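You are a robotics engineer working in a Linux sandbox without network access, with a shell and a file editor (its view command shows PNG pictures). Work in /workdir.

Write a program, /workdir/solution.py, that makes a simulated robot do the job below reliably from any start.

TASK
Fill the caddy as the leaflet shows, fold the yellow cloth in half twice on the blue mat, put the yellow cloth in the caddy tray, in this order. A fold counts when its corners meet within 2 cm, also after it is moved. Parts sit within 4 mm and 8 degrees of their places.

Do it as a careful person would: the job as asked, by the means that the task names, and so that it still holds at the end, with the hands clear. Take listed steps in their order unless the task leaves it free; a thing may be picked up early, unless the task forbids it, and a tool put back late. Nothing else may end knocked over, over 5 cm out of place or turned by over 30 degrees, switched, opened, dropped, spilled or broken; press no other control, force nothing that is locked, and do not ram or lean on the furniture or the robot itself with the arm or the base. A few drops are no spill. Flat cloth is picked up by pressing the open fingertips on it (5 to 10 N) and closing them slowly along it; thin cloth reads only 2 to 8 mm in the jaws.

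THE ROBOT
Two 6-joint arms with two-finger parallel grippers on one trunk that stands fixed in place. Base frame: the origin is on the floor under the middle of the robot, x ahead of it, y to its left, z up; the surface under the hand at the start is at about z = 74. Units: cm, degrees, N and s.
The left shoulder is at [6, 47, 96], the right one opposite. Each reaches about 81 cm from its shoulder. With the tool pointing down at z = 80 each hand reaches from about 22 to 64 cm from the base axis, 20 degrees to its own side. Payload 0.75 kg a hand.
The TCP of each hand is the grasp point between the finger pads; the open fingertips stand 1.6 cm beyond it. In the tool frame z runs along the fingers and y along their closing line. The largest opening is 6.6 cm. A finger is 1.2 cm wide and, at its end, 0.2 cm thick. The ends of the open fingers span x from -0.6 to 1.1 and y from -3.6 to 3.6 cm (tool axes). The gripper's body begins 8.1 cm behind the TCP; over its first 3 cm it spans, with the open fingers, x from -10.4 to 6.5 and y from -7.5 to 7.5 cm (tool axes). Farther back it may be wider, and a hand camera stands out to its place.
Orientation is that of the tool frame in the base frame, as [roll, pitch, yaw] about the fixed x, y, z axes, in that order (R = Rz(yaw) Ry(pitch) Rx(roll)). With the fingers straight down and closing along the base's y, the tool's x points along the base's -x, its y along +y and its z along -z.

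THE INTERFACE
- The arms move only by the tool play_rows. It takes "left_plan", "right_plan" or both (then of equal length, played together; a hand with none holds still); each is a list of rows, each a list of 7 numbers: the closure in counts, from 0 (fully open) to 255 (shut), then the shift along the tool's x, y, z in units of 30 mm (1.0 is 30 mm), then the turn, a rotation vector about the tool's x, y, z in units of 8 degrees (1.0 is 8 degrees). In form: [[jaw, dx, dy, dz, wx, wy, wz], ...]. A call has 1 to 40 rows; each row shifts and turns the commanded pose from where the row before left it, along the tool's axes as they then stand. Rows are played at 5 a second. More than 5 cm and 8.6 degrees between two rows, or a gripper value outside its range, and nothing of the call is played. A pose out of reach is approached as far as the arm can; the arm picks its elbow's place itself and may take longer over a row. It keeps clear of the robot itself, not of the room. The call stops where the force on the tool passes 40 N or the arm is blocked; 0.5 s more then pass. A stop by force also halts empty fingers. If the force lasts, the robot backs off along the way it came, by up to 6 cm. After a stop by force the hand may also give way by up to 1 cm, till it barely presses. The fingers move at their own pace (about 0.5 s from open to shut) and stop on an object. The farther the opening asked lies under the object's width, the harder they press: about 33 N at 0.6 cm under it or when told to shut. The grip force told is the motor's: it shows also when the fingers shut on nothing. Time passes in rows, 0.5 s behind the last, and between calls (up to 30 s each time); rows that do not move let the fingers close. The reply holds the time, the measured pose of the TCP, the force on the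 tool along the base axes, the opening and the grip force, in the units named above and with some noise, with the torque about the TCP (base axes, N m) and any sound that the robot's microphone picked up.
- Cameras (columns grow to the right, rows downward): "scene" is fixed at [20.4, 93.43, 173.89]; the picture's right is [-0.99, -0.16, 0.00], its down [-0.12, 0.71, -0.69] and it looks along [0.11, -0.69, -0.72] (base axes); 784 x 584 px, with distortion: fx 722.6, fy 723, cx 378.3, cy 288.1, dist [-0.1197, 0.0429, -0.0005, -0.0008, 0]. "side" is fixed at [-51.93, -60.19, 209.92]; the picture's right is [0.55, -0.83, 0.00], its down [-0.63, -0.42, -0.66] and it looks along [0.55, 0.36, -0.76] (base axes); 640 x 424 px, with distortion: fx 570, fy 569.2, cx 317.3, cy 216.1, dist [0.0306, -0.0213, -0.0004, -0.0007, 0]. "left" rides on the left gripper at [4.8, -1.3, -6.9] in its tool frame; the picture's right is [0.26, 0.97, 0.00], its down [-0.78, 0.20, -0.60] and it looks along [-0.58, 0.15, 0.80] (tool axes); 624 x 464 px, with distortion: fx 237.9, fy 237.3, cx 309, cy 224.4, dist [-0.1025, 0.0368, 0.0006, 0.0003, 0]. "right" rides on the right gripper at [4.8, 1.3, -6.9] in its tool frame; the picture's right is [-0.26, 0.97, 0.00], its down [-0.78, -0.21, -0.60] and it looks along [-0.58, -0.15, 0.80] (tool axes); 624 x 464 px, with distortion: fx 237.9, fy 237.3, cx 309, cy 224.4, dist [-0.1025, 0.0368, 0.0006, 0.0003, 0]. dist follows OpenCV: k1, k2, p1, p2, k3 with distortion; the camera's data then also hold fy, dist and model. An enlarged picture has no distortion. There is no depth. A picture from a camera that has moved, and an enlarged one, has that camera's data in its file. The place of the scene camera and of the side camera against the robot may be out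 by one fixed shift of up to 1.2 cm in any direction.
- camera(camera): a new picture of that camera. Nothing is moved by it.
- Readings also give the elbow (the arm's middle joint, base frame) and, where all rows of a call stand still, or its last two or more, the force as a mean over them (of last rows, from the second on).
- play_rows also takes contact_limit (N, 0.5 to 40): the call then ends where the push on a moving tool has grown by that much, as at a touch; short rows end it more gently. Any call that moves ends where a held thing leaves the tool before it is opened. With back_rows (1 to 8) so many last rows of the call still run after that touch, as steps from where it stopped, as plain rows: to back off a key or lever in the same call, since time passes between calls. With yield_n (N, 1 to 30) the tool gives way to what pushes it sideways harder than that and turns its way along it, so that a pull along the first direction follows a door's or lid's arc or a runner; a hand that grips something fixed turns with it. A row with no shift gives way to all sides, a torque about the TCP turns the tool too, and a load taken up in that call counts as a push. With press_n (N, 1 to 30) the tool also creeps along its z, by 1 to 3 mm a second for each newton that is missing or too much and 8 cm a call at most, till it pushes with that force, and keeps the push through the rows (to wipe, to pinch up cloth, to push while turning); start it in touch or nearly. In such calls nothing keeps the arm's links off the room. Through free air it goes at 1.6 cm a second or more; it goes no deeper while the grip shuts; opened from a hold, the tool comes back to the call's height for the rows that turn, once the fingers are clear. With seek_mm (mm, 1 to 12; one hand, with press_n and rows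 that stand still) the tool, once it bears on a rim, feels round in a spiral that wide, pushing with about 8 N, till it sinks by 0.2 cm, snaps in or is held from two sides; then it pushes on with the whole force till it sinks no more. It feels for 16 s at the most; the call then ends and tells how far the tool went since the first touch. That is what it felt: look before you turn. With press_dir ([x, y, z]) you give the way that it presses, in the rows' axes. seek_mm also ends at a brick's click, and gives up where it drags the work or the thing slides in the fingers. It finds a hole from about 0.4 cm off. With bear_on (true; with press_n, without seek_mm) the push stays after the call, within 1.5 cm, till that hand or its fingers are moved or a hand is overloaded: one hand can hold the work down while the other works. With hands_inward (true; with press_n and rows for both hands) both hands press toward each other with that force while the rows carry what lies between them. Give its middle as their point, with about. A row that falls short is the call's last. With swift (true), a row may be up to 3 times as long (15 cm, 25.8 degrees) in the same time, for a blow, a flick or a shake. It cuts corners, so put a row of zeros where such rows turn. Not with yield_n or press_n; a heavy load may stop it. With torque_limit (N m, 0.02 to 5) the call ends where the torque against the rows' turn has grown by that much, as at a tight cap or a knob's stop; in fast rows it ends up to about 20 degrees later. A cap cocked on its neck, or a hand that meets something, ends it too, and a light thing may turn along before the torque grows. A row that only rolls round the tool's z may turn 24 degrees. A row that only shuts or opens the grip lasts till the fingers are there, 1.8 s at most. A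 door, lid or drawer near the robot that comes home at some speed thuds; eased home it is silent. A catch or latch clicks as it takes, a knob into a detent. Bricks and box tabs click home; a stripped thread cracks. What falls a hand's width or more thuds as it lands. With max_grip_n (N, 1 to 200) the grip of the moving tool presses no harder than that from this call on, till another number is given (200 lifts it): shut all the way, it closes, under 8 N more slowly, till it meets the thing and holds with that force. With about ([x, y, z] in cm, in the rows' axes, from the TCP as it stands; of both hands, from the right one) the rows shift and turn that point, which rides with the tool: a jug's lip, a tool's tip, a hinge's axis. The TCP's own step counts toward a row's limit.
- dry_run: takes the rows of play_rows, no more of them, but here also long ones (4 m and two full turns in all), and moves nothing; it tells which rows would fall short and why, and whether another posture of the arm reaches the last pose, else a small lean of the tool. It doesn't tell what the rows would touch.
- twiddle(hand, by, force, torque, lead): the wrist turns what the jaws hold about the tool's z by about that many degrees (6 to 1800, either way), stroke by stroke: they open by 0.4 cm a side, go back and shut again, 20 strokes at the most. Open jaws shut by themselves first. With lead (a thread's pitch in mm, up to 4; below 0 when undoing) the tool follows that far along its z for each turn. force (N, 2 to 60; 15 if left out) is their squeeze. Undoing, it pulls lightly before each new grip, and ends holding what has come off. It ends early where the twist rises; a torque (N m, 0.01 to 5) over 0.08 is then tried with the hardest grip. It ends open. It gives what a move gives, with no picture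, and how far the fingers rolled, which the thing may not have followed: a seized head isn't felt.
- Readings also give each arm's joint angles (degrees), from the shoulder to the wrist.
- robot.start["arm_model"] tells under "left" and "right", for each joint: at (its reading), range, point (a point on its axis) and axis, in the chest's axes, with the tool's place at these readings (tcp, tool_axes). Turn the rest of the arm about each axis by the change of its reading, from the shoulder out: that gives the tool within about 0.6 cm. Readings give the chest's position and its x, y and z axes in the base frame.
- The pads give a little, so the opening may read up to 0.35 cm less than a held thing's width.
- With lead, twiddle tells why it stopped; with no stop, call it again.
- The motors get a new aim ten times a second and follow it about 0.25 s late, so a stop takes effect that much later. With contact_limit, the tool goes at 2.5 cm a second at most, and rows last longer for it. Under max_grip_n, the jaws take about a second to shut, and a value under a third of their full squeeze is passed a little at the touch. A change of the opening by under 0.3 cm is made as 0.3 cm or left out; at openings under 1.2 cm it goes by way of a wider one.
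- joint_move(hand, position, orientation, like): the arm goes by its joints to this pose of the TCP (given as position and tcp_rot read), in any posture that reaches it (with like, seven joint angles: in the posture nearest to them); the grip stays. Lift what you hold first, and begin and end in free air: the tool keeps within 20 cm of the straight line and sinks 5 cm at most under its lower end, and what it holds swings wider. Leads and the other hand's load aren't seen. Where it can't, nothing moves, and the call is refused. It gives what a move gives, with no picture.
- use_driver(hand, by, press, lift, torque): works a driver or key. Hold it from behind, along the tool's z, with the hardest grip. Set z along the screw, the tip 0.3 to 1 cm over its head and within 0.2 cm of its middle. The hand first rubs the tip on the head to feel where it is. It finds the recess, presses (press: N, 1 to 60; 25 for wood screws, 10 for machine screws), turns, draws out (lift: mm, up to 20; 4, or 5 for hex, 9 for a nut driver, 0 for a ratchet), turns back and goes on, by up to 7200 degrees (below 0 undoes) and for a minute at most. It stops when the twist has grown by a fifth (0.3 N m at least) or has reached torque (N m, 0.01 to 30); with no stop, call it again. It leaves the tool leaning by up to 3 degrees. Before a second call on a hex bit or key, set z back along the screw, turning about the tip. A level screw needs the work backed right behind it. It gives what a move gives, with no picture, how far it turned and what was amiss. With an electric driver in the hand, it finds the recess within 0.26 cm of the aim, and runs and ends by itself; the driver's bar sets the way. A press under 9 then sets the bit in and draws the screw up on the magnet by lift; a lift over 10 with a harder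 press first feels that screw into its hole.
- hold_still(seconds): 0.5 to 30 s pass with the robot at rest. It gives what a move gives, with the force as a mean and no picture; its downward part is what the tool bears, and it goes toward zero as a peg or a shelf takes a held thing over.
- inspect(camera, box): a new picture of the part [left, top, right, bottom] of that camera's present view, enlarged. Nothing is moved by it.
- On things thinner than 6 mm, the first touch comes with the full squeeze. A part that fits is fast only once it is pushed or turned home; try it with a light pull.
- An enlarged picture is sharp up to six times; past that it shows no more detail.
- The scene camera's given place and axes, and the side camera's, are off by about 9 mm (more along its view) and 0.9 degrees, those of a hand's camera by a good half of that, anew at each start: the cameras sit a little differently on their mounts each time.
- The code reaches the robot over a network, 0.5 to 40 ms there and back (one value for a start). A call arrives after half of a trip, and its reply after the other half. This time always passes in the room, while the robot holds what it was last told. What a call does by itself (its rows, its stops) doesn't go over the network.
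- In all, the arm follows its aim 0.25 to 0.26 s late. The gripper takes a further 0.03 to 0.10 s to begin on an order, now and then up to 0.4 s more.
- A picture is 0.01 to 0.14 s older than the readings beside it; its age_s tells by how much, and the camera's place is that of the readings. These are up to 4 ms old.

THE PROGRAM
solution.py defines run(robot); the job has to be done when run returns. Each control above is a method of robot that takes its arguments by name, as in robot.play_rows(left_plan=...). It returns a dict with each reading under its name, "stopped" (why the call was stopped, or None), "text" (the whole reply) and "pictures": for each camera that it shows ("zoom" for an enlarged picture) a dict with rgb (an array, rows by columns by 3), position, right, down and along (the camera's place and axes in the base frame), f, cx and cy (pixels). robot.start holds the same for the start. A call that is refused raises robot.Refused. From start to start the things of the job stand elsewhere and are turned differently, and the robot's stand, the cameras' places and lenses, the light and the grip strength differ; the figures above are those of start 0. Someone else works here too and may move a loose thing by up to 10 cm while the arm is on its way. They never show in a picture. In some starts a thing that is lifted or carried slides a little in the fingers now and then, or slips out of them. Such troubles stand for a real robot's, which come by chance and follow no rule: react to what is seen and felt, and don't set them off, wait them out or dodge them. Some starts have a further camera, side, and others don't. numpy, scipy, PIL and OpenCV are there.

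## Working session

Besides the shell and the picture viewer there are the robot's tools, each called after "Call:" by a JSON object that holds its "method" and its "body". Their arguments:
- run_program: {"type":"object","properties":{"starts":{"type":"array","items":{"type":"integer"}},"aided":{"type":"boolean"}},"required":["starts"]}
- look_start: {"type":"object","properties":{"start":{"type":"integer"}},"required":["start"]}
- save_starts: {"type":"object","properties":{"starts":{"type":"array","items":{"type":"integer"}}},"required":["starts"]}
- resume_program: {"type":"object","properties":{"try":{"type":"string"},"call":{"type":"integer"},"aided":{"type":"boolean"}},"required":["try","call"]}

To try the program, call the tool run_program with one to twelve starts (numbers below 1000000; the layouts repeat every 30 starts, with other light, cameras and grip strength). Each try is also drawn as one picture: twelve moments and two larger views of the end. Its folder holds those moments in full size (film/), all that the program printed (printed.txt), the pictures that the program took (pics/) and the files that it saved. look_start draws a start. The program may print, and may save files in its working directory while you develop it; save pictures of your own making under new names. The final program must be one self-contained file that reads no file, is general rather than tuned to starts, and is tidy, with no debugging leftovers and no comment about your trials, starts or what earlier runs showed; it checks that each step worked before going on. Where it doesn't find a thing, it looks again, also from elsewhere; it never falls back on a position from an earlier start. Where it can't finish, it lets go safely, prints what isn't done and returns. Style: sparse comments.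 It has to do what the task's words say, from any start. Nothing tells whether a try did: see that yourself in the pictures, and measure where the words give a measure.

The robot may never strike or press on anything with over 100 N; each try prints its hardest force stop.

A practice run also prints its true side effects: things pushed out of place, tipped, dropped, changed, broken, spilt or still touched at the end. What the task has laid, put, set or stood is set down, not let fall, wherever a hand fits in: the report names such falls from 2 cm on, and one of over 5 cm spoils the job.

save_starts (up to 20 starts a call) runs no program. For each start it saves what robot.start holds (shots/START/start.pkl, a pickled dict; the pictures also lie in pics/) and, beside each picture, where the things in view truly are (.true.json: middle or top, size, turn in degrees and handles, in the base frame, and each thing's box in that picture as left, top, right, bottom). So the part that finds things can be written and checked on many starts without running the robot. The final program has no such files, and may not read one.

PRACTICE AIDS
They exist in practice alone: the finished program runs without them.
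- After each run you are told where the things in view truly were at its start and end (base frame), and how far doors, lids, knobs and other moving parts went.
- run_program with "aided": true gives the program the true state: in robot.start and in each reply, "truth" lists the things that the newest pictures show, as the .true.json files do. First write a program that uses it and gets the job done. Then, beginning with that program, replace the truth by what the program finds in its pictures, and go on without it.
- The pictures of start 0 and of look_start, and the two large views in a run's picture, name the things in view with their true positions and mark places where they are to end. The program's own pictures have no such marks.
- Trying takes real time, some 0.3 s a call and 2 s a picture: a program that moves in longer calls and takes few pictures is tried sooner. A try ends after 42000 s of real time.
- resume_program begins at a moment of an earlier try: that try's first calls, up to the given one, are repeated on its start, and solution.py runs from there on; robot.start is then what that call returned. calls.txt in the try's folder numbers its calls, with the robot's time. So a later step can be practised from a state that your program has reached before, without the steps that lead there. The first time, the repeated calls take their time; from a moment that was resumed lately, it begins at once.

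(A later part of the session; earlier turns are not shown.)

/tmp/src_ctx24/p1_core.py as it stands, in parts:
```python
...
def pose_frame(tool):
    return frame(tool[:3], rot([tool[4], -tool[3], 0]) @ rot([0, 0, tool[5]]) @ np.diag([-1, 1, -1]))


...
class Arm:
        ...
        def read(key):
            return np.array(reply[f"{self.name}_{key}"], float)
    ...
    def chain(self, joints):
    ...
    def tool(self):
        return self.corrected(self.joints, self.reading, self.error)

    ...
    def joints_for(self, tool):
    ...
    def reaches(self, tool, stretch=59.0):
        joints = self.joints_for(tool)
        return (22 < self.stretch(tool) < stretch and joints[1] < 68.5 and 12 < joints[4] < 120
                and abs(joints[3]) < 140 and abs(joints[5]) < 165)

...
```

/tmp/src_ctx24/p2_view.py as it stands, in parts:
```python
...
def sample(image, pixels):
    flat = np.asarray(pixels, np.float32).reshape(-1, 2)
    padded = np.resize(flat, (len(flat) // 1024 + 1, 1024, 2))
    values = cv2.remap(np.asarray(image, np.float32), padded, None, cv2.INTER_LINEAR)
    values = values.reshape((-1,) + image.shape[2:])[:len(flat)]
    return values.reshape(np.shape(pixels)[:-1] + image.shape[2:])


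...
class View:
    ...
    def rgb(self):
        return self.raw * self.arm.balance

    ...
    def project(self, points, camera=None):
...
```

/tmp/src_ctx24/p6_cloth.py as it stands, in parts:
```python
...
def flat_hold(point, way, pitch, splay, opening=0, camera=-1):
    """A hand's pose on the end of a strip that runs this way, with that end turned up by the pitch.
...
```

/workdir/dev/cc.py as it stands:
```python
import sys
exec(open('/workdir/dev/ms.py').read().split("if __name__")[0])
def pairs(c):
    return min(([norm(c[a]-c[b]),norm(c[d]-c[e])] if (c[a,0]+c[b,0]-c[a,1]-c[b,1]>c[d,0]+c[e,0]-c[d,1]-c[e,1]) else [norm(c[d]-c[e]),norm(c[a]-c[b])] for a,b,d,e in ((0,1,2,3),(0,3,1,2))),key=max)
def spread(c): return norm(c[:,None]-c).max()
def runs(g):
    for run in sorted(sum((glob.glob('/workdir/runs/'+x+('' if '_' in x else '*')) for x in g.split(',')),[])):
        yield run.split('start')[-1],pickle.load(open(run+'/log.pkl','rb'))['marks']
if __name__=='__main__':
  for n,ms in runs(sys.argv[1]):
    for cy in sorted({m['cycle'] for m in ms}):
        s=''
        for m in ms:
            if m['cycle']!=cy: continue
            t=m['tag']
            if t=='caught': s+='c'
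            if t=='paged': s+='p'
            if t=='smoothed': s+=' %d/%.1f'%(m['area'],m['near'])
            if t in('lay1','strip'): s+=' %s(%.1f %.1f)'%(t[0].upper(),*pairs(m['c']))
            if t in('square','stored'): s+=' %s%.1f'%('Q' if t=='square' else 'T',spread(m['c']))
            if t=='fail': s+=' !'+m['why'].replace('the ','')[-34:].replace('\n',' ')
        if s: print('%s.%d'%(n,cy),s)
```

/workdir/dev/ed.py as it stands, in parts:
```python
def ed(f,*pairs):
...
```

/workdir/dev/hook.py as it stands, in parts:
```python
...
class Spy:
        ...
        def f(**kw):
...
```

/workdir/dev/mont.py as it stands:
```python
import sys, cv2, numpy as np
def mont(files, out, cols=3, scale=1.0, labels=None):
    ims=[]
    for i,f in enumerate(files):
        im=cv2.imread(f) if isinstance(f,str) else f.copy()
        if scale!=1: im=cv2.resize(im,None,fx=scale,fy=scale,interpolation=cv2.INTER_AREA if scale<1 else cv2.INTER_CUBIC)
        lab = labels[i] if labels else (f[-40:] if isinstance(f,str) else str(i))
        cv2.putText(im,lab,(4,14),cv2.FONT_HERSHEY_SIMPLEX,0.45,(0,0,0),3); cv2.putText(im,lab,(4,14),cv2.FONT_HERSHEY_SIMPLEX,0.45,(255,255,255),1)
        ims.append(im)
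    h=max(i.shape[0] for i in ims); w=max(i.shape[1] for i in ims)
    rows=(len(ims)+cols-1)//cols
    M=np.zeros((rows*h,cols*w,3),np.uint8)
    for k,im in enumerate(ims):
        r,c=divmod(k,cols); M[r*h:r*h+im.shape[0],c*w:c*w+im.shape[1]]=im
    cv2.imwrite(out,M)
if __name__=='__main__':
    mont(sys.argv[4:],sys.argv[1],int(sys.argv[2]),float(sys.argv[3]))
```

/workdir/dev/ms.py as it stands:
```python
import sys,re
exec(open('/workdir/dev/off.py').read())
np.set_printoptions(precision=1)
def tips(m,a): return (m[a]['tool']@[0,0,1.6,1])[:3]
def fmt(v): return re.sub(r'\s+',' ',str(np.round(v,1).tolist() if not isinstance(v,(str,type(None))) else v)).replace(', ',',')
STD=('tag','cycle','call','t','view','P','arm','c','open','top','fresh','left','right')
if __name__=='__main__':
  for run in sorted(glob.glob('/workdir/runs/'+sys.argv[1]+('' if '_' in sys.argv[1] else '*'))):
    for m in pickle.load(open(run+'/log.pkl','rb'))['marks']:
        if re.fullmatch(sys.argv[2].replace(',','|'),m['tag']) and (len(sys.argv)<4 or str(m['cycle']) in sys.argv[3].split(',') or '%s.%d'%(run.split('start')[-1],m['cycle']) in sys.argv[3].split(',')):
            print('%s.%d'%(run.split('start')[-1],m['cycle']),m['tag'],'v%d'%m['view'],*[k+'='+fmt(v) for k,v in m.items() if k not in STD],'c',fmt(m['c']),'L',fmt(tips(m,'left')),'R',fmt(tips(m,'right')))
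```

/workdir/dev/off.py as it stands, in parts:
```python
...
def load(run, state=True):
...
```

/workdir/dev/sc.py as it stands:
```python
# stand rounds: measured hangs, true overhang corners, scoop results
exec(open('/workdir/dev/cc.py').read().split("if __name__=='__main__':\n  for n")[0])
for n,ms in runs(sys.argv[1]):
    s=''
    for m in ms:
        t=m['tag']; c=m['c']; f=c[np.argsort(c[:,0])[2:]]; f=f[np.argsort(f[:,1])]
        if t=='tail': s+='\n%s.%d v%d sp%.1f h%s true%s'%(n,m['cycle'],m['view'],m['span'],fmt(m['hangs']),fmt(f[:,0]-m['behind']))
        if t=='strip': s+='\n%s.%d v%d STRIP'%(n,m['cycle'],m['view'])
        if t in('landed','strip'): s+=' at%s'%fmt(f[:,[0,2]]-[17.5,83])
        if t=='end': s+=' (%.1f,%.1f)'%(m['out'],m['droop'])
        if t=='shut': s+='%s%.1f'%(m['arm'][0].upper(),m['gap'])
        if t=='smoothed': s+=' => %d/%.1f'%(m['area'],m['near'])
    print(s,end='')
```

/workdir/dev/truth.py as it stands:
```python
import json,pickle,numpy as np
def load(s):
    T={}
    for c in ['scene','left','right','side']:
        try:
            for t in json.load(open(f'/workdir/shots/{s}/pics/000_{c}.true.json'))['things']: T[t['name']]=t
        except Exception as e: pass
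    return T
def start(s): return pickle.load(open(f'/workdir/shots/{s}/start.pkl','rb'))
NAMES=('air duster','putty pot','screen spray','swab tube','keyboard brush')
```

```bash
cd /workdir && cat dev/hook.py dev/rs.py dev/state.py dev/ed.py; python3 dev/cc.py 135 | cut -c1-260
```

```text
import pickle, time
np.set_printoptions(precision=2, suppress=True, linewidth=200)
LOG = dict(views=[], ev=[]); T0 = time.time(); TRUTH = {}; LAST = {}; NCALL = [0]; NOW = [0]
def note_(*a):
    with open('log.txt', 'a') as f: print('[%d %.0f %.0f]' % (NCALL[0], NOW[0], time.time() - T0), *a, file=f)
def dump(): pickle.dump(LOG, open('log.pkl', 'wb'))
class Spy:
    def __init__(s, robot):
        s.r = robot; s.start = robot.start; s.Refused = robot.Refused; s.take(robot.start)
        LOG['start'] = {k: v for k, v in robot.start.items() if k != 'pictures'}
    def take(s, r):
        LAST.update({a: b for a, b in r.items() if a.startswith(('left_', 'right_'))})
        NOW[0] = r.get('time', NOW[0]) or 0
        for t in r.get('truth') or []: TRUTH[t['name']] = dict(t, at=NCALL[0])
    def __getattr__(s, k):
        def f(**kw):
            r = getattr(s.r, k)(**kw); NCALL[0] += 1; s.take(r)
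            if r.get('stopped'): note_('STOP', k, r['stopped'])
            if k == 'play_rows':
                x = [l for l in r['text'].split('\n') if not l.startswith(('left_', 'right_', 'time', 'chest'))]
                if any(w in ' '.join(x) for w in ('short', 'not ', 'reach', 'limit')): note_('TEXT', ' | '.join(x)[:400])
            for name, pic in (r.get('pictures') or {}).items():
                LOG['views'].append(dict(call=NCALL[0], cam=kw.get('camera'), pic={a: b for a, b in pic.items() if a != 'rgb'},
                    reply=dict(LAST, truth=r.get('truth'))))
            return r
        return f
def shot(robot, tag, cam='scene'):
    robot.camera(camera=cam); t = TRUTH['yellow cloth']; LOG['views'][-1]['tag'] = tag
    note_('SHOT', tag, t['at'] == NCALL[0], t['own_corners'], t['lies_open'], t['top_z'], {k: v for k, v in t.items() if k not in ('name', 'centre', 'corners', 'top_z', 'own_corners', 'lies_open', 'box', 'at')})
ROBOT = []; LOG['marks'] = []; CYCLE = [0]; P = {}
def mark(tag, arm=None, **kw):
    if arm is not None: look(arm)
    t = TRUTH.get('yellow cloth') or {}
    if arm is not None and t and t['at'] != NCALL[0] or tag in SHOTS: ROBOT[0].camera(camera='scene'); t = TRUTH.get('yellow cloth') or {}
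    LOG['views'][-1]['tag'] = '%d %s' % (CYCLE[0], tag)
    LOG['marks'].append(dict(kw, tag=tag, cycle=CYCLE[0], call=NCALL[0], t=NOW[0], view=len(LOG['views']) - 1, P=dict(P), arm=arm and arm.name,
        c=np.array(t.get('own_corners', np.zeros((4, 3)))), open=t.get('lies_open'), top=t.get('top_z'), fresh=t.get('at') == NCALL[0],
        **{a.name: dict(tool=a.tool, gap=float(a.gap), force=a.force) for a in ROBOT[1:]}))
    note_('MARK', tag, *['%.2f' % a.gap for a in ROBOT[1:]], kw)
SHOTS = set()
def where(item):
    t = TRUTH.get(item.name) or {}
    return np.r_[t.get('centre', [0, 0, 0]), t.get('tilt', 0)]
ZOOMS = []
def zoom(point, radius, cam='scene', tag=''):
    p = ROBOT[0].start['pictures'].get(cam) if 'pictures' in ROBOT[0].start else None
    p = p or LOG.setdefault('cam' + cam, None) or ROBOT[0].camera(camera=cam)['pictures'][cam]; LOG['cam' + cam] = {k: v for k, v in p.items() if k != 'rgb'}
    d = np.subtract(point, p['position']); w = d @ p['along']; u, v, r = p['cx'] + p['f'] * (d @ p['right']) / w, p['cy'] + p['f'] * (d @ p['down']) / w, p['f'] * radius / w
    im = ROBOT[0].inspect(camera=cam, box=[int(u - r), int(v - r), int(u + r), int(v + r)])['pictures']['zoom']['rgb']
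    ZOOMS.append(cv2.putText(cv2.resize(np.ascontiguousarray(im[..., ::-1]), (400, 400), interpolation=cv2.INTER_AREA), tag, (4, 16), 0, .5, (255, 255, 255)))
    z = ZOOMS + [0 * ZOOMS[0]] * (-len(ZOOMS) % 3); cv2.imwrite('zooms.png', np.vstack([np.hstack(z[i:i + 3]) for i in range(0, len(z), 3)]))
    mark('zoom', None, at=tag)
import traceback
def setup(robot):
    robot, L, R, mat, caddy = restore(robot); ROBOT[:] = robot, L, R
    T = Table.__new__(Table); T.left, T.right, T.mat, T.caddy, T.places = L, R, mat, caddy, {}
    T.places = {i: T.well(i) for i in ITEMS}; T.caddy_home = caddy
    for a in (L, R): a.opening = 0.0 if a.gap < 1 else float(a.gap)
    return Folding(T), L, R
def run(robot):
    try: go(*setup(robot))
    except Trouble as e: print(e)
    except Exception: print(traceback.format_exc()[-500:])
    finally: dump(); print('t', NOW[0], round(time.time() - T0))
import sys,pickle,glob,numpy as np
S=pickle.load(open(glob.glob('/workdir/runs/'+sys.argv[1])[0]+'/log.pkl','rb'))['state']
print('STATE = {'+', '.join('%r: np.array(%r)'%(k,np.asarray(v,float).round(4).tolist()) for k,v in S.items())+'}')
print('''def restore(robot):
    robot = Spy(robot); L, R = Arm(robot, 'left'), Arm(robot, 'right'); LOG['state'] = STATE
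    L.error, R.error = STATE['L'], STATE['R']; L.balance, R.balance = np.float32(STATE['bal'])
    return robot, L, R, STATE['mat'], STATE.get('caddy_end', STATE['caddy'])''')
def ed(f,*pairs):
    f='/workdir/'+f; s=open(f).read()
    for a,b in zip(pairs[::2],pairs[1::2]):
        if isinstance(a,tuple):
            i=s.index(a[0]); j=s.index(a[1],i) if a[1] else len(s); s=s[:i]+b+s[j:]
        else:
            assert s.count(a)==1,(s.count(a),a); s=s.replace(a,b)
    open(f,'w').write(s)
130.1 ccp 99/1.1 !a hand does not get hold of cloth
130.2 ccp 100/0.5 L(0.9 1.0) S(0.8 0.3) Q1.3 Q1.2 T1.2
131.1 ccp 100/0.6 L(0.8 0.5) S(0.8 0.3) Q2.8 Q2.7 T2.7
131.2 ccp !hand does not get hold of a corner !e('left hand does not hold cloth')
132.1 cc !hands do not both hold cloth
132.2 ccp !hands do not both hold cloth
132.3 ccp !right hand does not hold cloth
132.4 ccp 98/1.2 !right hand does not hold cloth
133.1 ccp !hands do not both hold cloth
133.2 ccp !left hand does not hold cloth
133.3 ccp 94/1.5 95/1.2 96/1.8 97/0.8 L(1.9 0.7) S(1.6 1.3) Q3.2 Q3.1 T2.1
134.1 ccp !loth does not stick out over stand
134.2  !a move was stopped
134.3 ccp 98/0.7 L(0.6 0.6) S(0.9 1.3) Q3.4 Q3.3 T2.4
135.1 ccp !hand does not get hold of a corner
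135.2 ccp !hand does not get hold of a corner
135.3  !cloth could not be picked up
135.4  !a move was stopped
135.5 c !a move was stopped !down Trouble('a move was stopped')
135.6  !a move was stopped
139.1 ccp !hand does not get hold of a corner
139.2 ccp !hand does not get hold of a corner
139.3 ccp !hand does not get hold of a corner
140.1 ccp !right hand does not hold cloth
140.2 cc !hands do not both hold cloth
140.3 ccp !hand does not get hold of a corner
141.1 c !cloth's lowest corner was not seen
141.2 ccccp !hand does not get hold of a corner
141.3 ccp !hand does not get hold of a corner
147.1 ccp !left hand does not hold cloth
147.2 ccp !hands do not both hold cloth
147.3 ccp 99/0.6 L(0.5 1.5) S(1.0 1.4) Q2.2 Q2.3 T2.1
148.1 ccp 86/3.4 !a hand does not get hold of cloth
148.2 ccp 91/2.5 !hand does not get hold of a corner
149.1 ccp !hand does not get hold of a corner
149.2 ccp !hand does not get hold of a corner !('right hand does not hold cloth')
149.3 ccp !hand does not get hold of a corner
```

```bash
cd /workdir && ls runs | tail -13; grep -n "" runs/135_start131/log.txt | tail -32 | cut -c1-230; cat dev/vw.py
```

```text
134_start55
135_start130
135_start131
135_start132
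135_start133
135_start134
135_start135
135_start139
135_start140
135_start141
135_start147
135_start148
135_start149
162:[573 950 1884] MARK close 6.58 6.60 {'hand': 'left', 'corner': array([52.06, -0.54, 74.9 ]), 'yaw': np.float64(-136.33221817016602)}
163:[576 952 1886] MARK close 6.58 6.60 {'hand': 'left', 'corner': array([52.06, -0.54, 74.9 ]), 'yaw': np.float64(-136.33221817016602)}
164:[579 954 1888] MARK close 6.58 6.60 {'hand': 'left', 'corner': array([52.06, -0.54, 74.9 ]), 'yaw': np.float64(-136.33221817016602)}
165:[588 967 1906] MARK pressed 6.58 3.40 {'aim': array([[51.17, -5.28]])}
166:[591 972 1944] MARK pinched 6.58 0.20 {'opening': 3.4, 'gap': [np.float64(2.0)]}
167:[598 986 1985] MARK length 6.58 0.20 {'length': np.float64(31.54799200971953)}
168:[605 997 2014] MARK tip 6.58 0.20 {'tip': array([40.97, -2.3 , 94.8 ])}
169:[608 1006 2039] MARK caught 0.17 0.20 {'gap': np.float64(1.7000000000000002)}
170:[617 1023 2094] MARK length 0.17 6.55 {'length': np.float64(33.75972731145523)}
171:[624 1030 2115] MARK tip 0.17 6.55 {'tip': array([43.2 ,  2.63, 95.14])}
172:[627 1035 2130] MARK caught 0.17 0.15 {'gap': np.float64(1.5)}
173:[634 1051 2187] MARK stretched 0.17 0.15 {'before': np.float64(38.404865762165755), 'span': np.float64(39.5854086500202)}
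174:[641 1071 2273] MARK trail 6.60 0.15 {'spot': array([52.67, 25.47]), 'wide': np.float64(9.502200483919022), 'far': np.float64(22.139525724535293)}
175:[647 1081 2319] MARK pressed 2.80 0.15 {'aim': array([[52.67, 25.47]])}
176:[650 1085 2345] MARK pinched 0.70 0.15 {'opening': 2.8, 'gap': [np.float64(7.0)]}
177:[652 1088 2358] MARK paged 0.70 0.15 {}
178:[658 1101 2412] MARK stretched 0.70 0.15 {'before': np.float64(23.615386255215483), 'span': np.float64(24.233806320011624)}
179:[663 1108 2447] MARK tail 0.70 0.15 {'hangs': [np.float64(23.6), np.float64(25.799999999999997)], 'span': np.float64(23.022116004011043), 'behind': [np.float64(-9.73133307725631), np.float64(-9.31661575189874)]}
180:[666 1115 2479] MARK landed 0.70 0.15 {}
181:[673 1125 2511] MARK end 0.70 6.55 {'y': np.float64(-10.299999999999999), 'out': np.float64(1.5500000000000043), 'droop': np.float64(2.049999999999997)}
182:[675 1127 2519] TEXT right hand out of reach, approached as far as the arm can: row 1 (row 1: the arm would meet the robot's body; short by 0.5 cm and 0.0 degrees) | right joints allow a turn about the tool's z of: [0.0, -70.0
183:[676 1127 2519] MARK short 0.70 6.55 {'why': None, 'off': [array([  1.37,  -0.09,  -5.14, -18.88,  -2.72,   1.56])]}
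184:[683 1140 2556] MARK end 0.70 6.55 {'y': np.float64(-10.299999999999999), 'out': np.float64(1.5500000000000043), 'droop': np.float64(2.200000000000003)}
185:[685 1142 2563] TEXT right hand out of reach, approached as far as the arm can: row 1 (row 1: the arm would meet the robot's body; short by 0.4 cm and 0.0 degrees) | right joints allow a turn about the tool's z of: [0.0, -70.0
186:[686 1142 2564] MARK short 0.70 6.55 {'why': None, 'off': [array([  1.4 ,   0.03,  -4.85, -18.92,  -2.69,   1.76])]}
187:[693 1154 2598] MARK end 0.70 6.55 {'y': np.float64(-10.299999999999999), 'out': np.float64(1.5500000000000043), 'droop': np.float64(2.049999999999997)}
188:[697 1161 2615] TEXT right hand out of reach, approached as far as the arm can: row 1 (row 1: the arm would meet the robot's body; short by 0.4 cm and 0.0 degrees) | right joints allow a turn about the tool's z of: [220.0, -12
189:[698 1162 2618] TEXT right hand out of reach, approached as far as the arm can: row 1 (row 1: the arm would meet the robot's body; short by 0.4 cm and 0.0 degrees) | right joints allow a turn about the tool's z of: [220.0, -12
190:[700 1169 2638] MARK shut 0.70 0.00 {'gap': np.float64(0.0)}
191:[703 1172 2649] MARK fail 0.70 6.60 {'why': 'the right hand does not get hold of a corner'}
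192:[707 1182 2676] STOP play_rows stopped in row 13 (left hand): the held thing left the tool; the commanded pose is now the measured one
193:[710 1185 2680] MARK fail 2.50 6.60 {'why': "putdown Trouble('the left hand does not hold the cloth')"}
exec(open('/workdir/dev/off.py').read())
# vw.py RUN ids cols [mask colour]: views with true cloth corners
D=load(sys.argv[1]+('' if '_' in sys.argv[1] else '*')); ids=[int(i) for i in sys.argv[2].split(',')]; cols=int(sys.argv[3]); ims=[]
for i in ids:
    im=cv2.imread(D['files'][i]); l=D['views'][i]
    if l['cam'] in D['arms']:
        v=D['view'](i)
        if len(sys.argv)>4: cv2.drawContours(im,cv2.findContours(np.uint8(v.mask(sys.argv[4])),cv2.RETR_LIST,cv2.CHAIN_APPROX_NONE)[0],-1,(255,0,255),1)
        if 'yellow cloth' in v.truth: dots(im,v.project(np.array(v.truth['yellow cloth']['own_corners'])),(0,0,255),3)
    w=1200//cols; ims.append(cv2.resize(im,(w,w*3//4),interpolation=cv2.INTER_AREA))
mont(ims,'/workdir/view/a.png',cols,1,[str(i) for i in ids])
```

```bash
cd /workdir && cat > /tmp/a.py <<'E'
import pickle,glob,numpy as np
for d in sorted(glob.glob('runs/135_*')):
    L=pickle.load(open(d+'/log.pkl','rb'))
    M=L['marks']
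    for i,m in enumerate(M):
        if m['tag']=='paged':
            p=M[i-1]; r=L['views'][p['view']]['reply']
            nx=[x for x in M[i+1:i+4]]
            print(d[-3:],m['cycle'],p['opening'],np.round(p['gap'],1),r['left_grasp_force'],p['call'],' '.join('%s:%.2f%s'%(x['tag'],x['left']['gap'],np.round(x['hangs'],0) if 'hangs' in x else '') for x in nx))
E
python3 /tmp/a.py
```

```text
130 1 2.8 [2.] 32.6 347 stretched:0.20 tail:0.20[26. 26.] landed:0.20
130 2 2.8 [1.4] 33.5 567 stretched:0.12 tail:0.12[27. 25.] landed:0.12
131 1 2.8 [1.7] 6.4 328 stretched:0.17 tail:0.17[26. 28.] landed:0.20
131 2 2.8 [7.] 21.1 650 stretched:0.70 tail:0.70[24. 26.] landed:0.70
132 2 2.8 [7.4] 22.6 343 fail:0.04 pressed:3.53 pinched:0.20
132 3 3.1 [2.] 32.6 441 stretched:0.20 tail:0.20[24. 24.] landed:0.20
132 4 3.1 [2.2] 32.9 572 stretched:0.22 tail:0.22[25. 20.] landed:0.22
133 1 2.8 [7.5] 17.0 290 fail:0.09 pressed:3.44 pinched:0.78
133 2 2.8 [2.] 7.7 383 stretched:0.00 fail:0.00 pressed:3.48
133 3 3.1 [2.1] 26.1 482 stretched:0.21 tail:0.21[25. 26.] landed:0.21
134 1 3.4 [3.9] 11.3 314 stretched:0.39 tail:0.39[17. 22.] landed:0.39
134 3 2.8 [2.1] 33.0 448 stretched:0.21 tail:0.21[25. 25.] landed:0.21
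135 1 3.4 [3.4] 32.8 310 stretched:0.34 tail:0.34[17. 23.] landed:0.34
135 2 3.1 [3.8] 6.8 434 stretched:0.37 tail:0.37[17. 23.] landed:0.37
139 1 2.8 [1.9] 23.2 285 stretched:0.20 tail:0.20[26. 26.] landed:0.20
139 2 2.8 [1.4] 23.0 422 stretched:0.14 tail:0.14[26. 22.] landed:0.14
139 3 2.8 [4.8] 7.1 554 stretched:0.44 tail:0.44[17. 23.] landed:0.44
140 1 3.4 [3.1] 32.8 304 stretched:0.31 fail:0.31 pressed:3.49
140 3 3.1 [2.2] 33.2 480 stretched:0.22 tail:0.22[27. 25.] landed:0.22
141 2 3.1 [2.6] 5.5 424 stretched:0.26 tail:0.26[21. 24.] landed:0.26
141 3 3.1 [2.6] 3.9 566 stretched:0.26 tail:0.26[23. 25.] landed:0.26
147 1 3.1 [7.8] 16.0 295 fail:0.00 pressed:3.44 pinched:0.81
147 2 2.8 [8.4] 23.2 381 fail:0.03 pressed:3.50 pinched:0.28
147 3 3.1 [2.2] 28.1 475 stretched:0.17 tail:0.17[22. 24.] landed:0.17
148 1 2.8 [1.5] 33.3 341 stretched:0.14 tail:0.14[27. 23.] landed:0.14
148 2 3.4 [2.7] 8.5 633 stretched:0.25 tail:0.25[26. 23.] landed:0.25
149 1 3.4 [7.] 24.8 369 stretched:0.29 tail:0.29[17. 22.] landed:0.29
149 2 2.8 [1.9] 28.3 486 stretched:0.19 tail:0.19[27. 26.] landed:0.19
149 3 3.1 [2.4] 28.0 647 stretched:0.22 tail:0.22[17. 23.] landed:0.22
```

```bash
cd /workdir && cat dev/se.py dev/off.py; python3 dev/sc.py 135 | cut -c1-220 | head -70
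```

```text
# stand edge as seen from the overhang look, against the offset of a true corner
exec(open('/workdir/dev/cc.py').read().split("if __name__=='__main__':\n  for n")[0])
def edge(v,side,z):
    x=np.arange(13,23,.05); sp=np.stack(np.meshgrid(x,2+side*np.arange(16,25,.5),z),-1)[:,:,0]
    d=sample(v.mask('dark'),v.project(sp))>.5
    e=13+.05*d.sum(1); return np.median(e)-17.5,np.ptp(np.percentile(e,(20,80)))
for run in sorted(sum((glob.glob('/workdir/runs/%s_*'%r) for r in sys.argv[1].split(',')),[])):
    D=load(run.split('/')[-1]); s=''; g={'left':0,'right':0}
    i0=[m for m in D['marks'] if m['tag']=='identify' and m['kind']=='S']
    txt=open(run+'/log.txt').read()
    for a in('right','left'):
        E=[];C=[];RD=[]
        for i,m in enumerate(D['marks']):
            if m['tag']=='end' and D['views'][m['view']]['cam']==a:
                v=D['view'](m['view']-1); E.append(edge(v,v.arm.side,79)+(v.frame[0,3]-17.5,))
                v=D['view'](m['view']); RD.append(((v.arm.reading-v.arm.tool)@[0,3.3*v.arm.side,1.6,1])[:3])
        if E: s+=' | %s %s read-true %s guard %d'%(a[0],fmt(np.array(E)[:4,0]),fmt(np.mean(RD,0)),len(re.findall(a+' hand out.*robot.s body',txt)))+' c%.1f w%.1f'%(np.mean(E,0)[2],np.max(E,0)[1])
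    print(run[-3:],fmt(np.median([m['place'][:2]-m['true'][:2] for m in i0],0)),s)
import sys, glob, pickle, os
sys.path.insert(0,'/workdir/dev')
exec(''.join(open(f).read() for f in sorted(glob.glob('/workdir/src/p*.py'))))
from mont import mont
import truth as TR
np.set_printoptions(precision=2,suppress=True,linewidth=200)
class Rb: pass
def load(run, state=True):
    run = sorted(glob.glob('/workdir/runs/'+run))[-1]
    D=pickle.load(open(run+'/log.pkl','rb')); rb=Rb(); rb.start=D['start']
    arms={n:Arm(rb,n) for n in ('left','right')}
    if state and 'state' in D: arms['left'].error=D['state']['L']; arms['right'].error=D['state']['R']
    if state and 'bal' in D.get('state',{}): arms['left'].balance,arms['right'].balance=D['state']['bal']
    fs=[f for f in sorted(glob.glob(run+'/pics/*.png'),key=lambda f:int(f.split('/')[-1].split('_')[0])) if '/000_' not in f][-len(D['views']):]
    def view(i):
        l=D['views'][i]; a=arms[l['cam']]; a.note(l['reply'])
        v=View(a,dict(l['pic'],rgb=cv2.imread(fs[i])[...,::-1].copy())); v.call=l['call']; v.truth={t['name']:t for t in l['reply'].get('truth') or []}; v.tool=a.tool; v.log=l; v.file=fs[i]
        return v
    D.update(arms=arms,view=view,n=len(D['views']),files=fs,run=run)
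    return D
def bgr(v): return cv2.imread(v.file)
def dots(im,px,col=(0,0,255),r=1,k=1):
    for p in np.reshape(px,(-1,2)):
        if np.abs(p).max()<5000: cv2.circle(im,(int((p[0]*k+(k-1)/2)*16),int((p[1]*k+(k-1)/2)*16)),int(r*16),col,-1,cv2.LINE_AA,4)
def top(D,i,centre,half=22,cell=.07,z=74.35):
    l=D['views'][i]; sp=grid((0,0),half,cell); sp=np.stack([centre[0]-sp[...,1],centre[1]-sp[...,0]],-1)
    if l['cam'] in D['arms']: v=D['view'](i); cam=v.frame
    else: v=View(D['arms']['left'],dict(l['pic'],rgb=cv2.imread(D['files'][i]))); cam=v.reading
    im=np.uint8(sample(cv2.imread(D['files'][i]),v.project(at_height(sp,z),cam)))
    for t in l['reply'].get('truth') or []:
        if t['name']=='yellow cloth':
            for n,c in enumerate(t['own_corners']):
                p=(int((centre[1]-c[1]+half)/cell),int((centre[0]-c[0]+half)/cell)); cv2.circle(im,p,2,(0,0,255),-1); cv2.putText(im,str(n),p,0,.5,(0,0,255))
    return im
def marked(D,i):
    im=cv2.imread(D['files'][i])
    if D['views'][i]['cam'] in D['arms']:
        v=D['view'](i)
        if 'yellow cloth' in v.truth: dots(im,v.project(np.array(v.truth['yellow cloth']['own_corners'])),(0,0,255),2.5)
    return im

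130.1 v101 sp25.9 h[25.8,26.4] true[24.8,25.8] at[[2.1,-1.1],[1.6,-1.9]] (2.3,1.9)R1.8 (2.3,1.8)L1.8
130.1 v113 sp25.2 h[25.8,25.8] true[24.8,25.0] at[[2.0,-0.9],[0.8,-2.4]] (1.6,2.3)R1.8 (1.1,2.7)L2.8
130.1 v125 sp24.8 h[17.0,25.6] true[25.2,24.8] => 99/1.1
130.2 v168 sp26.2 h[27.0,25.0] true[26.3,23.7] at[[1.6,-1.9],[1.6,-1.2]] (1.9,2.2)R1.8 (2.0,1.9)L1.6
130.2 v180 sp25.5 h[25.8,26.6] true[24.8,26.0] at[[1.6,-1.2],[1.4,-2.0]] (2.3,1.8)R0.0 (2.6,1.5)R1.8 (2.3,1.8)L1.6
130.2 v195 sp24.3 h[27.2,27.2] true[26.3,26.4] => 100/0.5
130.2 v204 STRIP at[[1.9,1.0],[1.9,0.2]] (2.5,0.2)R2.8 (2.5,0.4)L2.4
131.1 v99 sp26.5 h[26.2,28.2] true[24.8,28.6] at[[2.0,-0.3],[2.7,-2.7]] (2.5,1.5)R0.0 (2.5,1.5)R1.7 (1.3,3.4)L2.0
131.1 v114 sp24.5 h[26.8,25.6] true[27.5,24.8] at[[0.3,-4.0],[2.1,-1.5]] (1.3,4.0) (1.3,3.8)R2.0 (2.0,2.0)L2.0
131.1 v129 sp25.1 h[25.4,25.8] true[25.5,25.3] => 100/0.6
131.1 v138 STRIP at[[2.7,-0.5],[2.5,-1.3]] (1.6,2.2)R3.0 (2.0,1.5)L2.5
131.2 v194 sp23.0 h[23.6,25.8] true[21.7,25.6] at[[1.0,-1.2],[2.1,-1.1]] (1.6,2.0) (1.6,2.2) (1.6,2.0)R0.0
132.3 v134 sp25.7 h[24.0,24.2] true[25.3,21.0] at[[0.2,-3.6],[0.1,0.4]] (2.6,3.2)R1.8 (1.9,0.4)L1.8
132.4 v173 sp23.5 h[25.4,20.0] true[24.5,16.1] at[[1.4,-2.3],[0.7,-0.1]] (2.6,1.9)R2.0 (1.0,0.0)L0.0 (2.0,0.8) (2.2,0.8)L2.0
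132.4 v191 sp23.8 h[25.6,27.2] true[23.8,26.0] at[[2.0,0.6],[2.2,-0.3]] (2.5,1.6)R2.5 (2.9,1.0)L1.8
132.4 v203 sp24.8 h[26.2,26.0] true[25.4,24.4] => 98/1.2
133.3 v147 sp24.4 h[25.4,26.0] true[24.6,25.0] at[[0.5,-2.1],[1.5,-1.6]] (-0.1,3.2)R9.2 (2.0,2.0)L2.0
133.3 v159 sp25.4 h[28.6,25.8] true[27.9,24.5] at[[1.2,-1.2],[1.6,-2.0]] (1.1,1.9)R2.4 (-0.2,3.1)L0.0 (1.0,3.2)L2.7
133.3 v174 sp24.6 h[26.6,25.0] true[26.3,23.2] => 94/1.5
133.3 v192 sp24.3 h[24.4,25.4] true[23.1,25.1] at[[0.7,-1.5],[1.7,-2.3]] (1.1,2.2)R2.3 (2.5,2.2)L2.0
133.3 v204 sp24.9 h[27.0,25.6] true[26.9,24.7] => 95/1.2
133.3 v218 sp23.4 h[24.2,25.2] true[23.6,25.3] at[[0.5,-2.4],[1.1,-2.3]] (1.1,2.0)R2.3 (1.3,2.2)L1.8
133.3 v230 sp24.5 h[27.0,27.4] true[26.2,26.6] => 96/1.8
133.3 v248 sp23.9 h[24.6,25.4] true[23.3,25.0] at[[0.8,-1.3],[2.4,-1.4]] (1.6,1.6)R2.0 (2.3,1.9)L2.0
133.3 v260 sp24.8 h[27.2,26.0] true[26.7,25.4] => 97/0.8
133.3 v269 STRIP at[[3.4,-0.3],[3.0,-1.6]] (2.8,1.9)R2.9 (3.2,0.8)L2.3
134.1 v95 sp23.6 h[17.0,21.6] true[21.8,13.3] at[[2.1,0.1],[-16.1,0.6]]
134.3 v136 sp25.5 h[25.0,24.8] true[24.3,23.8] at[[2.4,-0.7],[1.8,-1.8]] (2.6,1.6)R1.8 (2.6,1.8)L1.6
134.3 v148 sp24.7 h[27.4,27.4] true[26.3,26.0] at[[1.9,-0.6],[1.9,0.1]] (2.5,1.3)R1.8 (2.5,0.8)L1.8
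134.3 v160 sp25.0 h[26.8,27.6] true[26.4,26.4] => 98/0.7
134.3 v169 STRIP at[[2.8,-1.3],[2.3,-1.5]] (3.2,1.5)R2.6 (3.4,0.5)L2.6
135.1 v95 sp23.3 h[17.0,23.0] true[14.0,22.6] at[[-16.2,1.3],[2.8,0.8]]
135.2 v133 sp23.9 h[17.0,23.2] true[15.0,23.7] at[[-16.7,1.4],[3.2,1.1]]
139.1 v86 sp24.3 h[26.0,26.0] true[25.9,25.6] at[[1.9,-2.1],[1.5,-1.7]] (1.0,2.7)R0.0 (1.9,1.6)R0.0 (2.0,1.6)R0.0
139.2 v126 sp25.5 h[25.6,22.2] true[25.9,21.8] at[[3.0,-2.5],[2.8,0.0]] (1.7,2.8)R0.0 (1.6,2.5)R0.0 (1.4,2.7)R0.0
139.3 v165 sp22.4 h[17.0,22.8] true[23.0,13.5] at[[-16.6,1.6],[2.4,-1.1]]
140.3 v147 sp25.3 h[26.8,25.2] true[26.3,23.7] at[[0.2,-1.9],[1.4,-1.7]] (1.3,2.5)R1.8 (1.7,2.0)L1.8
140.3 v159 sp26.5 h[27.4,27.2] true[26.9,26.9] at[[1.0,-2.4],[0.2,-2.6]] (0.5,2.8)R2.4 (-0.4,3.2)L0.0 (-0.4,3.1)L0.0 (1.6,1.9)L0.0
141.2 v131 sp24.3 h[21.4,23.8] true[19.9,23.6] at[[1.4,-0.3],[0.8,-2.4]] (1.9,1.2)R0.0 (1.7,1.2) (1.7,1.2)R0.0
141.3 v173 sp22.7 h[23.0,25.4] true[20.2,25.2] at[[0.5,0.4],[0.9,-2.3]] (1.1,1.0)R0.0 (1.1,1.0) (1.1,1.0)R0.0
147.3 v146 sp24.3 h[22.4,24.0] true[20.4,23.7] at[[0.8,0.1],[1.8,-2.0]] (2.0,0.7)R1.7 (1.9,2.3)L2.0
147.3 v158 sp24.6 h[27.6,25.8] true[25.8,24.6] at[[1.9,1.3],[1.9,-1.1]] (2.5,1.0)R2.0 (2.6,1.3)L2.2
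147.3 v170 sp24.9 h[25.8,26.0] true[26.6,24.4] => 99/0.6
147.3 v182 STRIP at[[1.1,-0.7],[1.6,-0.5]] (2.6,0.4)R2.8 (2.8,0.5)L2.5
148.1 v100 sp23.3 h[27.0,23.2] true[26.4,26.1] at[[1.9,-1.0],[1.0,-5.5]] (2.3,2.7)R1.8 (0.4,6.2)L0.0 (1.1,5.3) (1.3,5.2)L2.2
148.1 v118 sp24.8 h[25.8,24.2] true[25.0,23.4] at[[2.1,-1.4],[2.0,-1.6]] (1.7,2.5)R1.5 (1.6,2.3)L1.8
148.1 v130 sp25.3 h[24.8,26.4] true[25.1,26.3] => 86/3.4
148.2 v185 sp26.2 h[26.4,22.6] true[25.7,24.2] at[[1.7,-2.2],[0.7,-4.1]] (2.0,2.8)R1.8 (0.4,4.9)L2.2
148.2 v197 sp26.5 h[26.0,25.6] true[24.9,24.9] at[[0.7,-1.4],[1.3,-1.8]] (2.2,1.8)R2.0 (1.9,2.2)L1.8
148.2 v209 sp25.0 h[25.8,27.2] true[25.1,26.7] => 91/2.5
148.2 v233 sp24.0 h[23.0,24.0] true[21.9,23.5] at[[0.6,-2.4],[0.0,-2.1]] (-0.1,3.0)R2.7 (0.1,3.1)L0.0 (0.1,3.0) (0.1,3.0)L0.0
149.1 v103 sp25.6 h[17.0,22.4] true[14.9,21.6] at[[-16.0,0.9],[2.5,0.0]]
149.2 v139 sp25.2 h[27.0,25.8] true[26.3,24.7] at[[0.5,-1.8],[2.1,-0.8]] (1.1,2.3)R8.2 (1.9,1.9)L0.0 (1.7,2.0) (1.7,2.0)L0.0
149.3 v186 sp23.5 h[17.0,23.0] true[12.4,23.7] at[[-17.9,1.0],[3.7,0.7]]
```

```bash
cd /workdir && ls -t /tmp/*.py | head -8; grep -l "gradient" /tmp/*.py dev/*.py | head; cat > dev/se2.py <<'E'
exec(open('/workdir/dev/cc.py').read().split("if __name__=='__main__':\n  for n")[0])
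def edge(v,side,z=77):
    x=17.5+np.arange(-1.6,1.6,.05); sp=np.stack(np.meshgrid(x,2+side*np.arange(17,25,.25),z),-1)[:,:,0]
    l=np.median(sample(v.rgb.max(-1),v.project(sp)),0); g=np.gradient(ndimage.gaussian_filter1d(l,2))
    return x[g.argmax()]-17.5,g.max()
for run in sorted(sum((glob.glob('/workdir/runs/%s_*'%r) for r in sys.argv[1].split(',')),[])):
    D=load(run.split('/')[-1]); s=''
    txt=open(run+'/log.txt').read()
    for a in('right','left'):
        E=[];RD=[];ok=[]
        for i,m in enumerate(D['marks']):
            if m['tag']=='end' and D['views'][m['view']]['cam']==a:
                v=D['view'](m['view']-1); E.append(edge(v,v.arm.side))
                v=D['view'](m['view']); RD.append(((v.arm.reading-v.arm.tool)@[0,-3.3*np.sign(v.arm.tool[2,1]),1.6,1])[:3])
                n=D['marks'][i+1]; ok.append('+' if n['tag']=='shut' and n['gap']>.5 else '-' if n['tag']=='shut' else 's')
        if E:
            e=np.median(E,0)[0]; r=np.mean(RD,0)
            s+=' | %s e%5.2f(%.1f) r%5.2f,%5.2f min%5.2f g%d %-8s'%(a[0],e,np.ptp(np.array(E)[:,0]),r[0],r[2],.65-r[0]-e,len(re.findall(a+' hand out.*robot.s body',txt)),''.join(ok))
    print(run.split('/')[-1],s)
E
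python3 dev/se2.py 135
```

```text
/tmp/a.py
/tmp/c.py
/tmp/b.py
/tmp/v.py
/tmp/t2.py
/tmp/t.py
/tmp/e.py
/tmp/q.py
dev/trk.py
135_start130  | r e 1.28(0.9) r-0.38,-0.20 min-0.25 g7 +++-++   | l e 0.40(0.1) r 0.27, 0.66 min-0.02 g0 +++++   
135_start131  | r e 0.98(0.9) r-0.45,-0.43 min 0.12 g15 -+s++ss- | l e-0.05(0.0) r 0.79, 0.67 min-0.09 g0 +++     
135_start132  | r e 1.10(0.5) r-0.44, 0.01 min-0.01 g2 +++      | l e 1.10(0.1) r-0.43, 0.57 min-0.02 g5 +-s++   
135_start133  | r e 1.35(1.2) r-0.25,-0.29 min-0.45 g3 ++++++   | l e 0.80(0.1) r 1.02, 0.95 min-1.17 g0 +-+++++ 
135_start134  | r e 1.10(0.7) r-0.45,-0.24 min-0.00 g2 +++      | l e 0.95(0.2) r-0.29, 0.05 min-0.01 g2 +++     
135_start135 
135_start139  | r e 0.60(1.5) r 0.06,-0.91 min-0.01 g1 ------  
135_start140  | r e 1.30(0.3) r 0.13,-0.19 min-0.78 g0 ++       | l e 0.65(0.7) r 0.55, 0.23 min-0.55 g0 +---    
135_start141  | r e 1.03(0.4) r-0.67,-0.80 min 0.29 g13 -s--s-  
135_start147  | r e 1.00(0.5) r 1.11, 1.93 min-1.46 g0 +++      | l e 0.60(0.0) r 0.23, 0.69 min-0.18 g0 +++     
135_start148  | r e 1.15(0.4) r 0.59, 1.02 min-1.09 g0 +++++    | l e 0.55(0.1) r-0.48,-0.15 min 0.58 g9 -s++++-s-
135_start149  | r e 0.65(0.0) r-0.72,-1.30 min 0.72 g6 +        | l e 0.75(0.7) r-0.61,-0.67 min 0.51 g6 -s-     
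```

```bash
cd /workdir && cat /tmp/c.py | head -30; python3 dev/vw.py 135_start139 87,88,89,90,91,92 3
```

```text
import pickle,numpy as np
np.set_printoptions(precision=2,suppress=True)
A,B=(pickle.load(open('/tmp/R%d.pkl'%i,'rb')) for i in (1,2))
for k in sorted(A):
    r=A[k]+B.get(k,[]); e=np.array([x[:2] for x in r]); print(k,len(e),*np.percentile(e,(0,2,50,98,100),axis=0).T,[x[2:] for x in (sorted(r)[:2] if k[1] else sorted(r)[-2:])])
```

View /workdir/view/a.png

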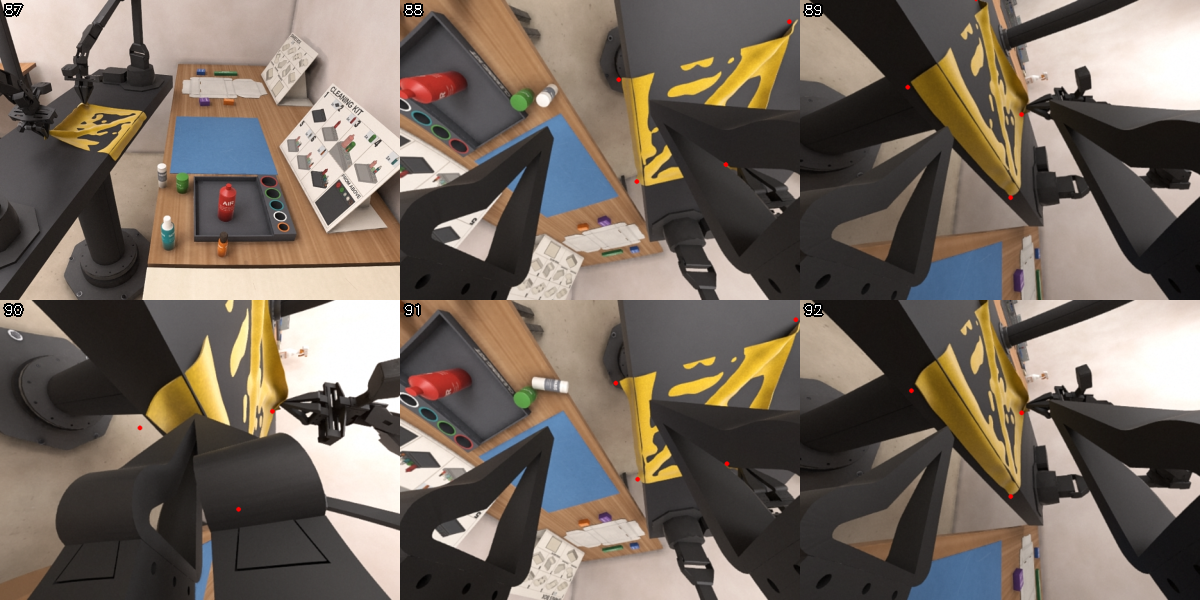

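```bash
cd /workdir && python3 - <<'E'
exec(open('dev/ed.py').read())
ed('dev/se2.py',"np.arange(17,25,.25)","np.arange(15,30,.25)","l=np.median(sample(v.rgb.max(-1),v.project(sp)),0)","l=np.mean(np.clip(sample(v.rgb.max(-1),v.project(sp)),90,140),0)")
E
python3 dev/se2.py 135
```

```text
135_start130  | r e 0.45(0.0) r-0.38,-0.20 min 0.58 g7 +++-++   | l e 0.45(0.1) r 0.27, 0.66 min-0.07 g0 +++++   
135_start131  | r e 0.50(0.0) r-0.45,-0.43 min 0.60 g15 -+s++ss- | l e 0.05(0.1) r 0.79, 0.67 min-0.19 g0 +++     
135_start132  | r e 0.50(0.1) r-0.44, 0.01 min 0.59 g2 +++      | l e 1.20(0.9) r-0.43, 0.57 min-0.12 g5 +-s++   
135_start133  | r e 0.25(0.1) r-0.25,-0.29 min 0.65 g3 ++++++   | l e-1.60(1.8) r 1.02, 0.95 min 1.23 g0 +-+++++ 
135_start134  | r e 0.55(0.1) r-0.45,-0.24 min 0.55 g2 +++      | l e-1.60(1.3) r-0.29, 0.05 min 2.54 g2 +++     
135_start135 
135_start139  | r e-0.60(0.0) r 0.06,-0.91 min 1.19 g1 ------  
135_start140  | r e-0.02(0.0) r 0.13,-0.19 min 0.54 g0 ++       | l e 0.03(0.9) r 0.55, 0.23 min 0.08 g0 +---    
135_start141  | r e 0.35(0.1) r-0.67,-0.80 min 0.97 g13 -s--s-  
135_start147  | r e 0.70(0.0) r 1.11, 1.93 min-1.16 g0 +++      | l e 0.70(0.1) r 0.23, 0.69 min-0.28 g0 +++     
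135_start148  | r e 0.40(1.0) r 0.59, 1.02 min-0.34 g0 +++++    | l e 0.70(0.1) r-0.48,-0.15 min 0.43 g9 -s++++-s-
135_start149  | r e-0.10(0.0) r-0.72,-1.30 min 1.47 g6 +        | l e-1.60(2.5) r-0.61,-0.67 min 2.86 g6 -s-     
```

```bash
cd /workdir && cat > /tmp/a.py <<'E'
exec(open('/workdir/dev/off.py').read())
P=dict(dive=40,rear=28)
for run in sorted(glob.glob('/workdir/runs/135_*')):
    D=load(run.split('/')[-1]); s=''
    for n in('right','left'):
        a=D['arms'][n]; s+=' |'
        for dy in (0,10):
            o=[]
            for sp in (-25,-5,15,35,55):
                t=flat_hold([18.1,2+(12+dy)*a.side,80],0,198,-sp*a.side,6.6,a.side)
                tip=np.linalg.inv(pose_frame(t))@[18.1,2+(12+dy)*a.side,80,1]
                o.append('%5.2f'%((a.chain(a.joints_for(t))@tip)[0]-18.1) if a.reaches(t,60) else '  -- ')
            s+=' '+' '.join(o)+' ;'
    print(run[-3:],s)
for run in sorted(glob.glob('/workdir/runs/135_*')):
    D=load(run.split('/')[-1]); print(run[-3:],D['arms']['right'].error[:9],D['arms']['left'].error[:9])
E
python3 /tmp/a.py
```

```text
130  |   --  -0.32 -0.40 -0.50 -0.58 ; -0.24 -0.32 -0.42 -0.52 -0.61 ; |   --   0.13  0.28  0.43  0.58 ; -0.10  0.06  0.23  0.41  0.56 ;
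131  |   --  -0.21 -0.51 -0.82 -1.08 ;  0.02 -0.26 -0.57 -0.88 -1.14 ; |   --   0.32  0.75  1.17  1.50 ; -0.11  0.30  0.74  1.16  1.48 ;
132  |   --  -0.47 -0.39 -0.32 -0.25 ; -0.42 -0.35 -0.27 -0.19 -0.13 ; |   --  -0.04 -0.48 -0.89 -1.16 ;  0.17 -0.16 -0.55 -0.91 -1.15 ;
133  |   --  -0.22 -0.26 -0.30 -0.35 ; -0.12 -0.17 -0.22 -0.27 -0.32 ; |   --   0.63  1.02  1.41  1.74 ;  0.04  0.44  0.86  1.27  1.59 ;
134  |   --  -0.21 -0.47 -0.73 -0.92 ;  0.01 -0.21 -0.46 -0.70 -0.87 ; |   --  -0.16 -0.26 -0.34 -0.38 ; -0.06 -0.12 -0.20 -0.27 -0.30 ;
135  |   --   0.07  0.33  0.55  0.66 ;  0.16  0.32  0.52  0.69  0.76 ; |   --   0.66  0.67  0.69  0.72 ;  0.55  0.57  0.59  0.61  0.65 ;
139  |   --  -0.05  0.13  0.26  0.31 ;  0.04  0.13  0.24  0.33  0.33 ; |   --   0.10 -0.05 -0.22 -0.37 ;  0.27  0.12 -0.05 -0.22 -0.36 ;
140  |   --   0.07  0.14  0.19  0.21 ;  0.05  0.09  0.13  0.17  0.19 ; |   --   0.35  0.59  0.82  1.01 ;  0.09  0.31  0.55  0.78  0.97 ;
141  |   --  -0.41 -0.68 -0.98 -1.23 ; -0.01 -0.29 -0.60 -0.90 -1.17 ; |   --   0.04  0.01 -0.02 -0.04 ;  0.05  0.03  0.00 -0.02 -0.04 ;
147  |   --   0.83  1.15  1.51  1.88 ;  0.14  0.52  0.93  1.35  1.74 ; |   --  -0.02  0.20  0.42  0.62 ; -0.36 -0.14  0.10  0.33  0.52 ;
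148  |   --   0.38  0.64  0.92  1.17 ; -0.01  0.27  0.57  0.88  1.13 ; |   --  -0.30 -0.50 -0.70 -0.86 ; -0.14 -0.32 -0.53 -0.72 -0.87 ;
149  |   --  -0.51 -0.74 -1.02 -1.31 ; -0.01 -0.29 -0.61 -0.94 -1.26 ; |   --  -0.20 -0.67 -1.16 -1.58 ;  0.34 -0.11 -0.61 -1.10 -1.52 ;
130 [-0.29  0.21 -0.38  1.15  0.03  2.1   0.12  0.02 -0.09] [-0.47  0.09 -0.17  1.82 -0.74 -0.67 -0.12 -0.02 -0.03]
131 [-0.29  0.34 -0.35  2.94 -0.73  1.74  0.14  0.02 -0.02] [-0.59 -0.31  0.02  3.95  0.71 -0.25 -0.15 -0.01  0.02]
132 [-0.6  -0.4   0.17 -0.45  0.11  1.22  0.09 -0.1  -0.07] [-0.02  0.1  -0.28 -2.34 -3.35  1.05 -0.09  0.11  0.04]
133 [-0.2   0.    0.31  0.93  0.05  1.25  0.22  0.09  0.02] [-1.29 -0.21 -0.4   4.19 -0.01 -0.38 -0.22 -0.09 -0.02]
134 [-0.42 -0.2  -0.02  1.86 -1.31 -0.21  0.01 -0.09 -0.04] [ 0.33 -0.18  0.11 -0.45 -0.92  0.16 -0.01  0.1   0.09]
135 [-0.41 -0.66  1.06 -1.04  2.98 -4.41  0.16  0.03  0.33] [-0.7  -0.43  0.44  0.12 -0.56 -0.28 -0.18  0.    0.05]
139 [-0.63 -0.57  0.43  0.48  2.58  2.23  0.06 -0.14  0.06] [ 0.25  0.29  0.17 -2.4  -0.04 -3.55 -0.05  0.14  0.1 ]
140 [ 0.08 -0.08  0.18  0.03  0.63  0.83  0.07  0.1  -0.01] [-0.56 -0.65  0.31  1.96  0.36 -0.84 -0.06 -0.11 -0.06]
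141 [-0.92 -0.26  0.18  2.9  -0.01 -1.02  0.13 -0.14 -0.06] [ 0.13 -0.27 -0.13 -0.38 -0.32 -1.91 -0.13  0.14 -0.03]
147 [ 1.88 -0.16 -0.48 -5.09 -1.9  -0.62 -0.18  0.24 -0.06] [-0.74 -0.2  -0.41  2.89  0.    2.06  0.17 -0.24 -0.08]
148 [ 0.84 -0.06 -0.3  -3.69 -0.25 -2.59 -0.17  0.09 -0.04] [ 0.26  0.05 -0.3  -1.53 -0.63  0.13  0.16 -0.09 -0.01]
149 [-1.41  0.09 -0.11  3.49  1.74 -1.16  0.06 -0.45 -0.03] [ 1.02  0.4  -0.09 -4.85 -0.59 -1.3  -0.06  0.44 -0.  ]
```

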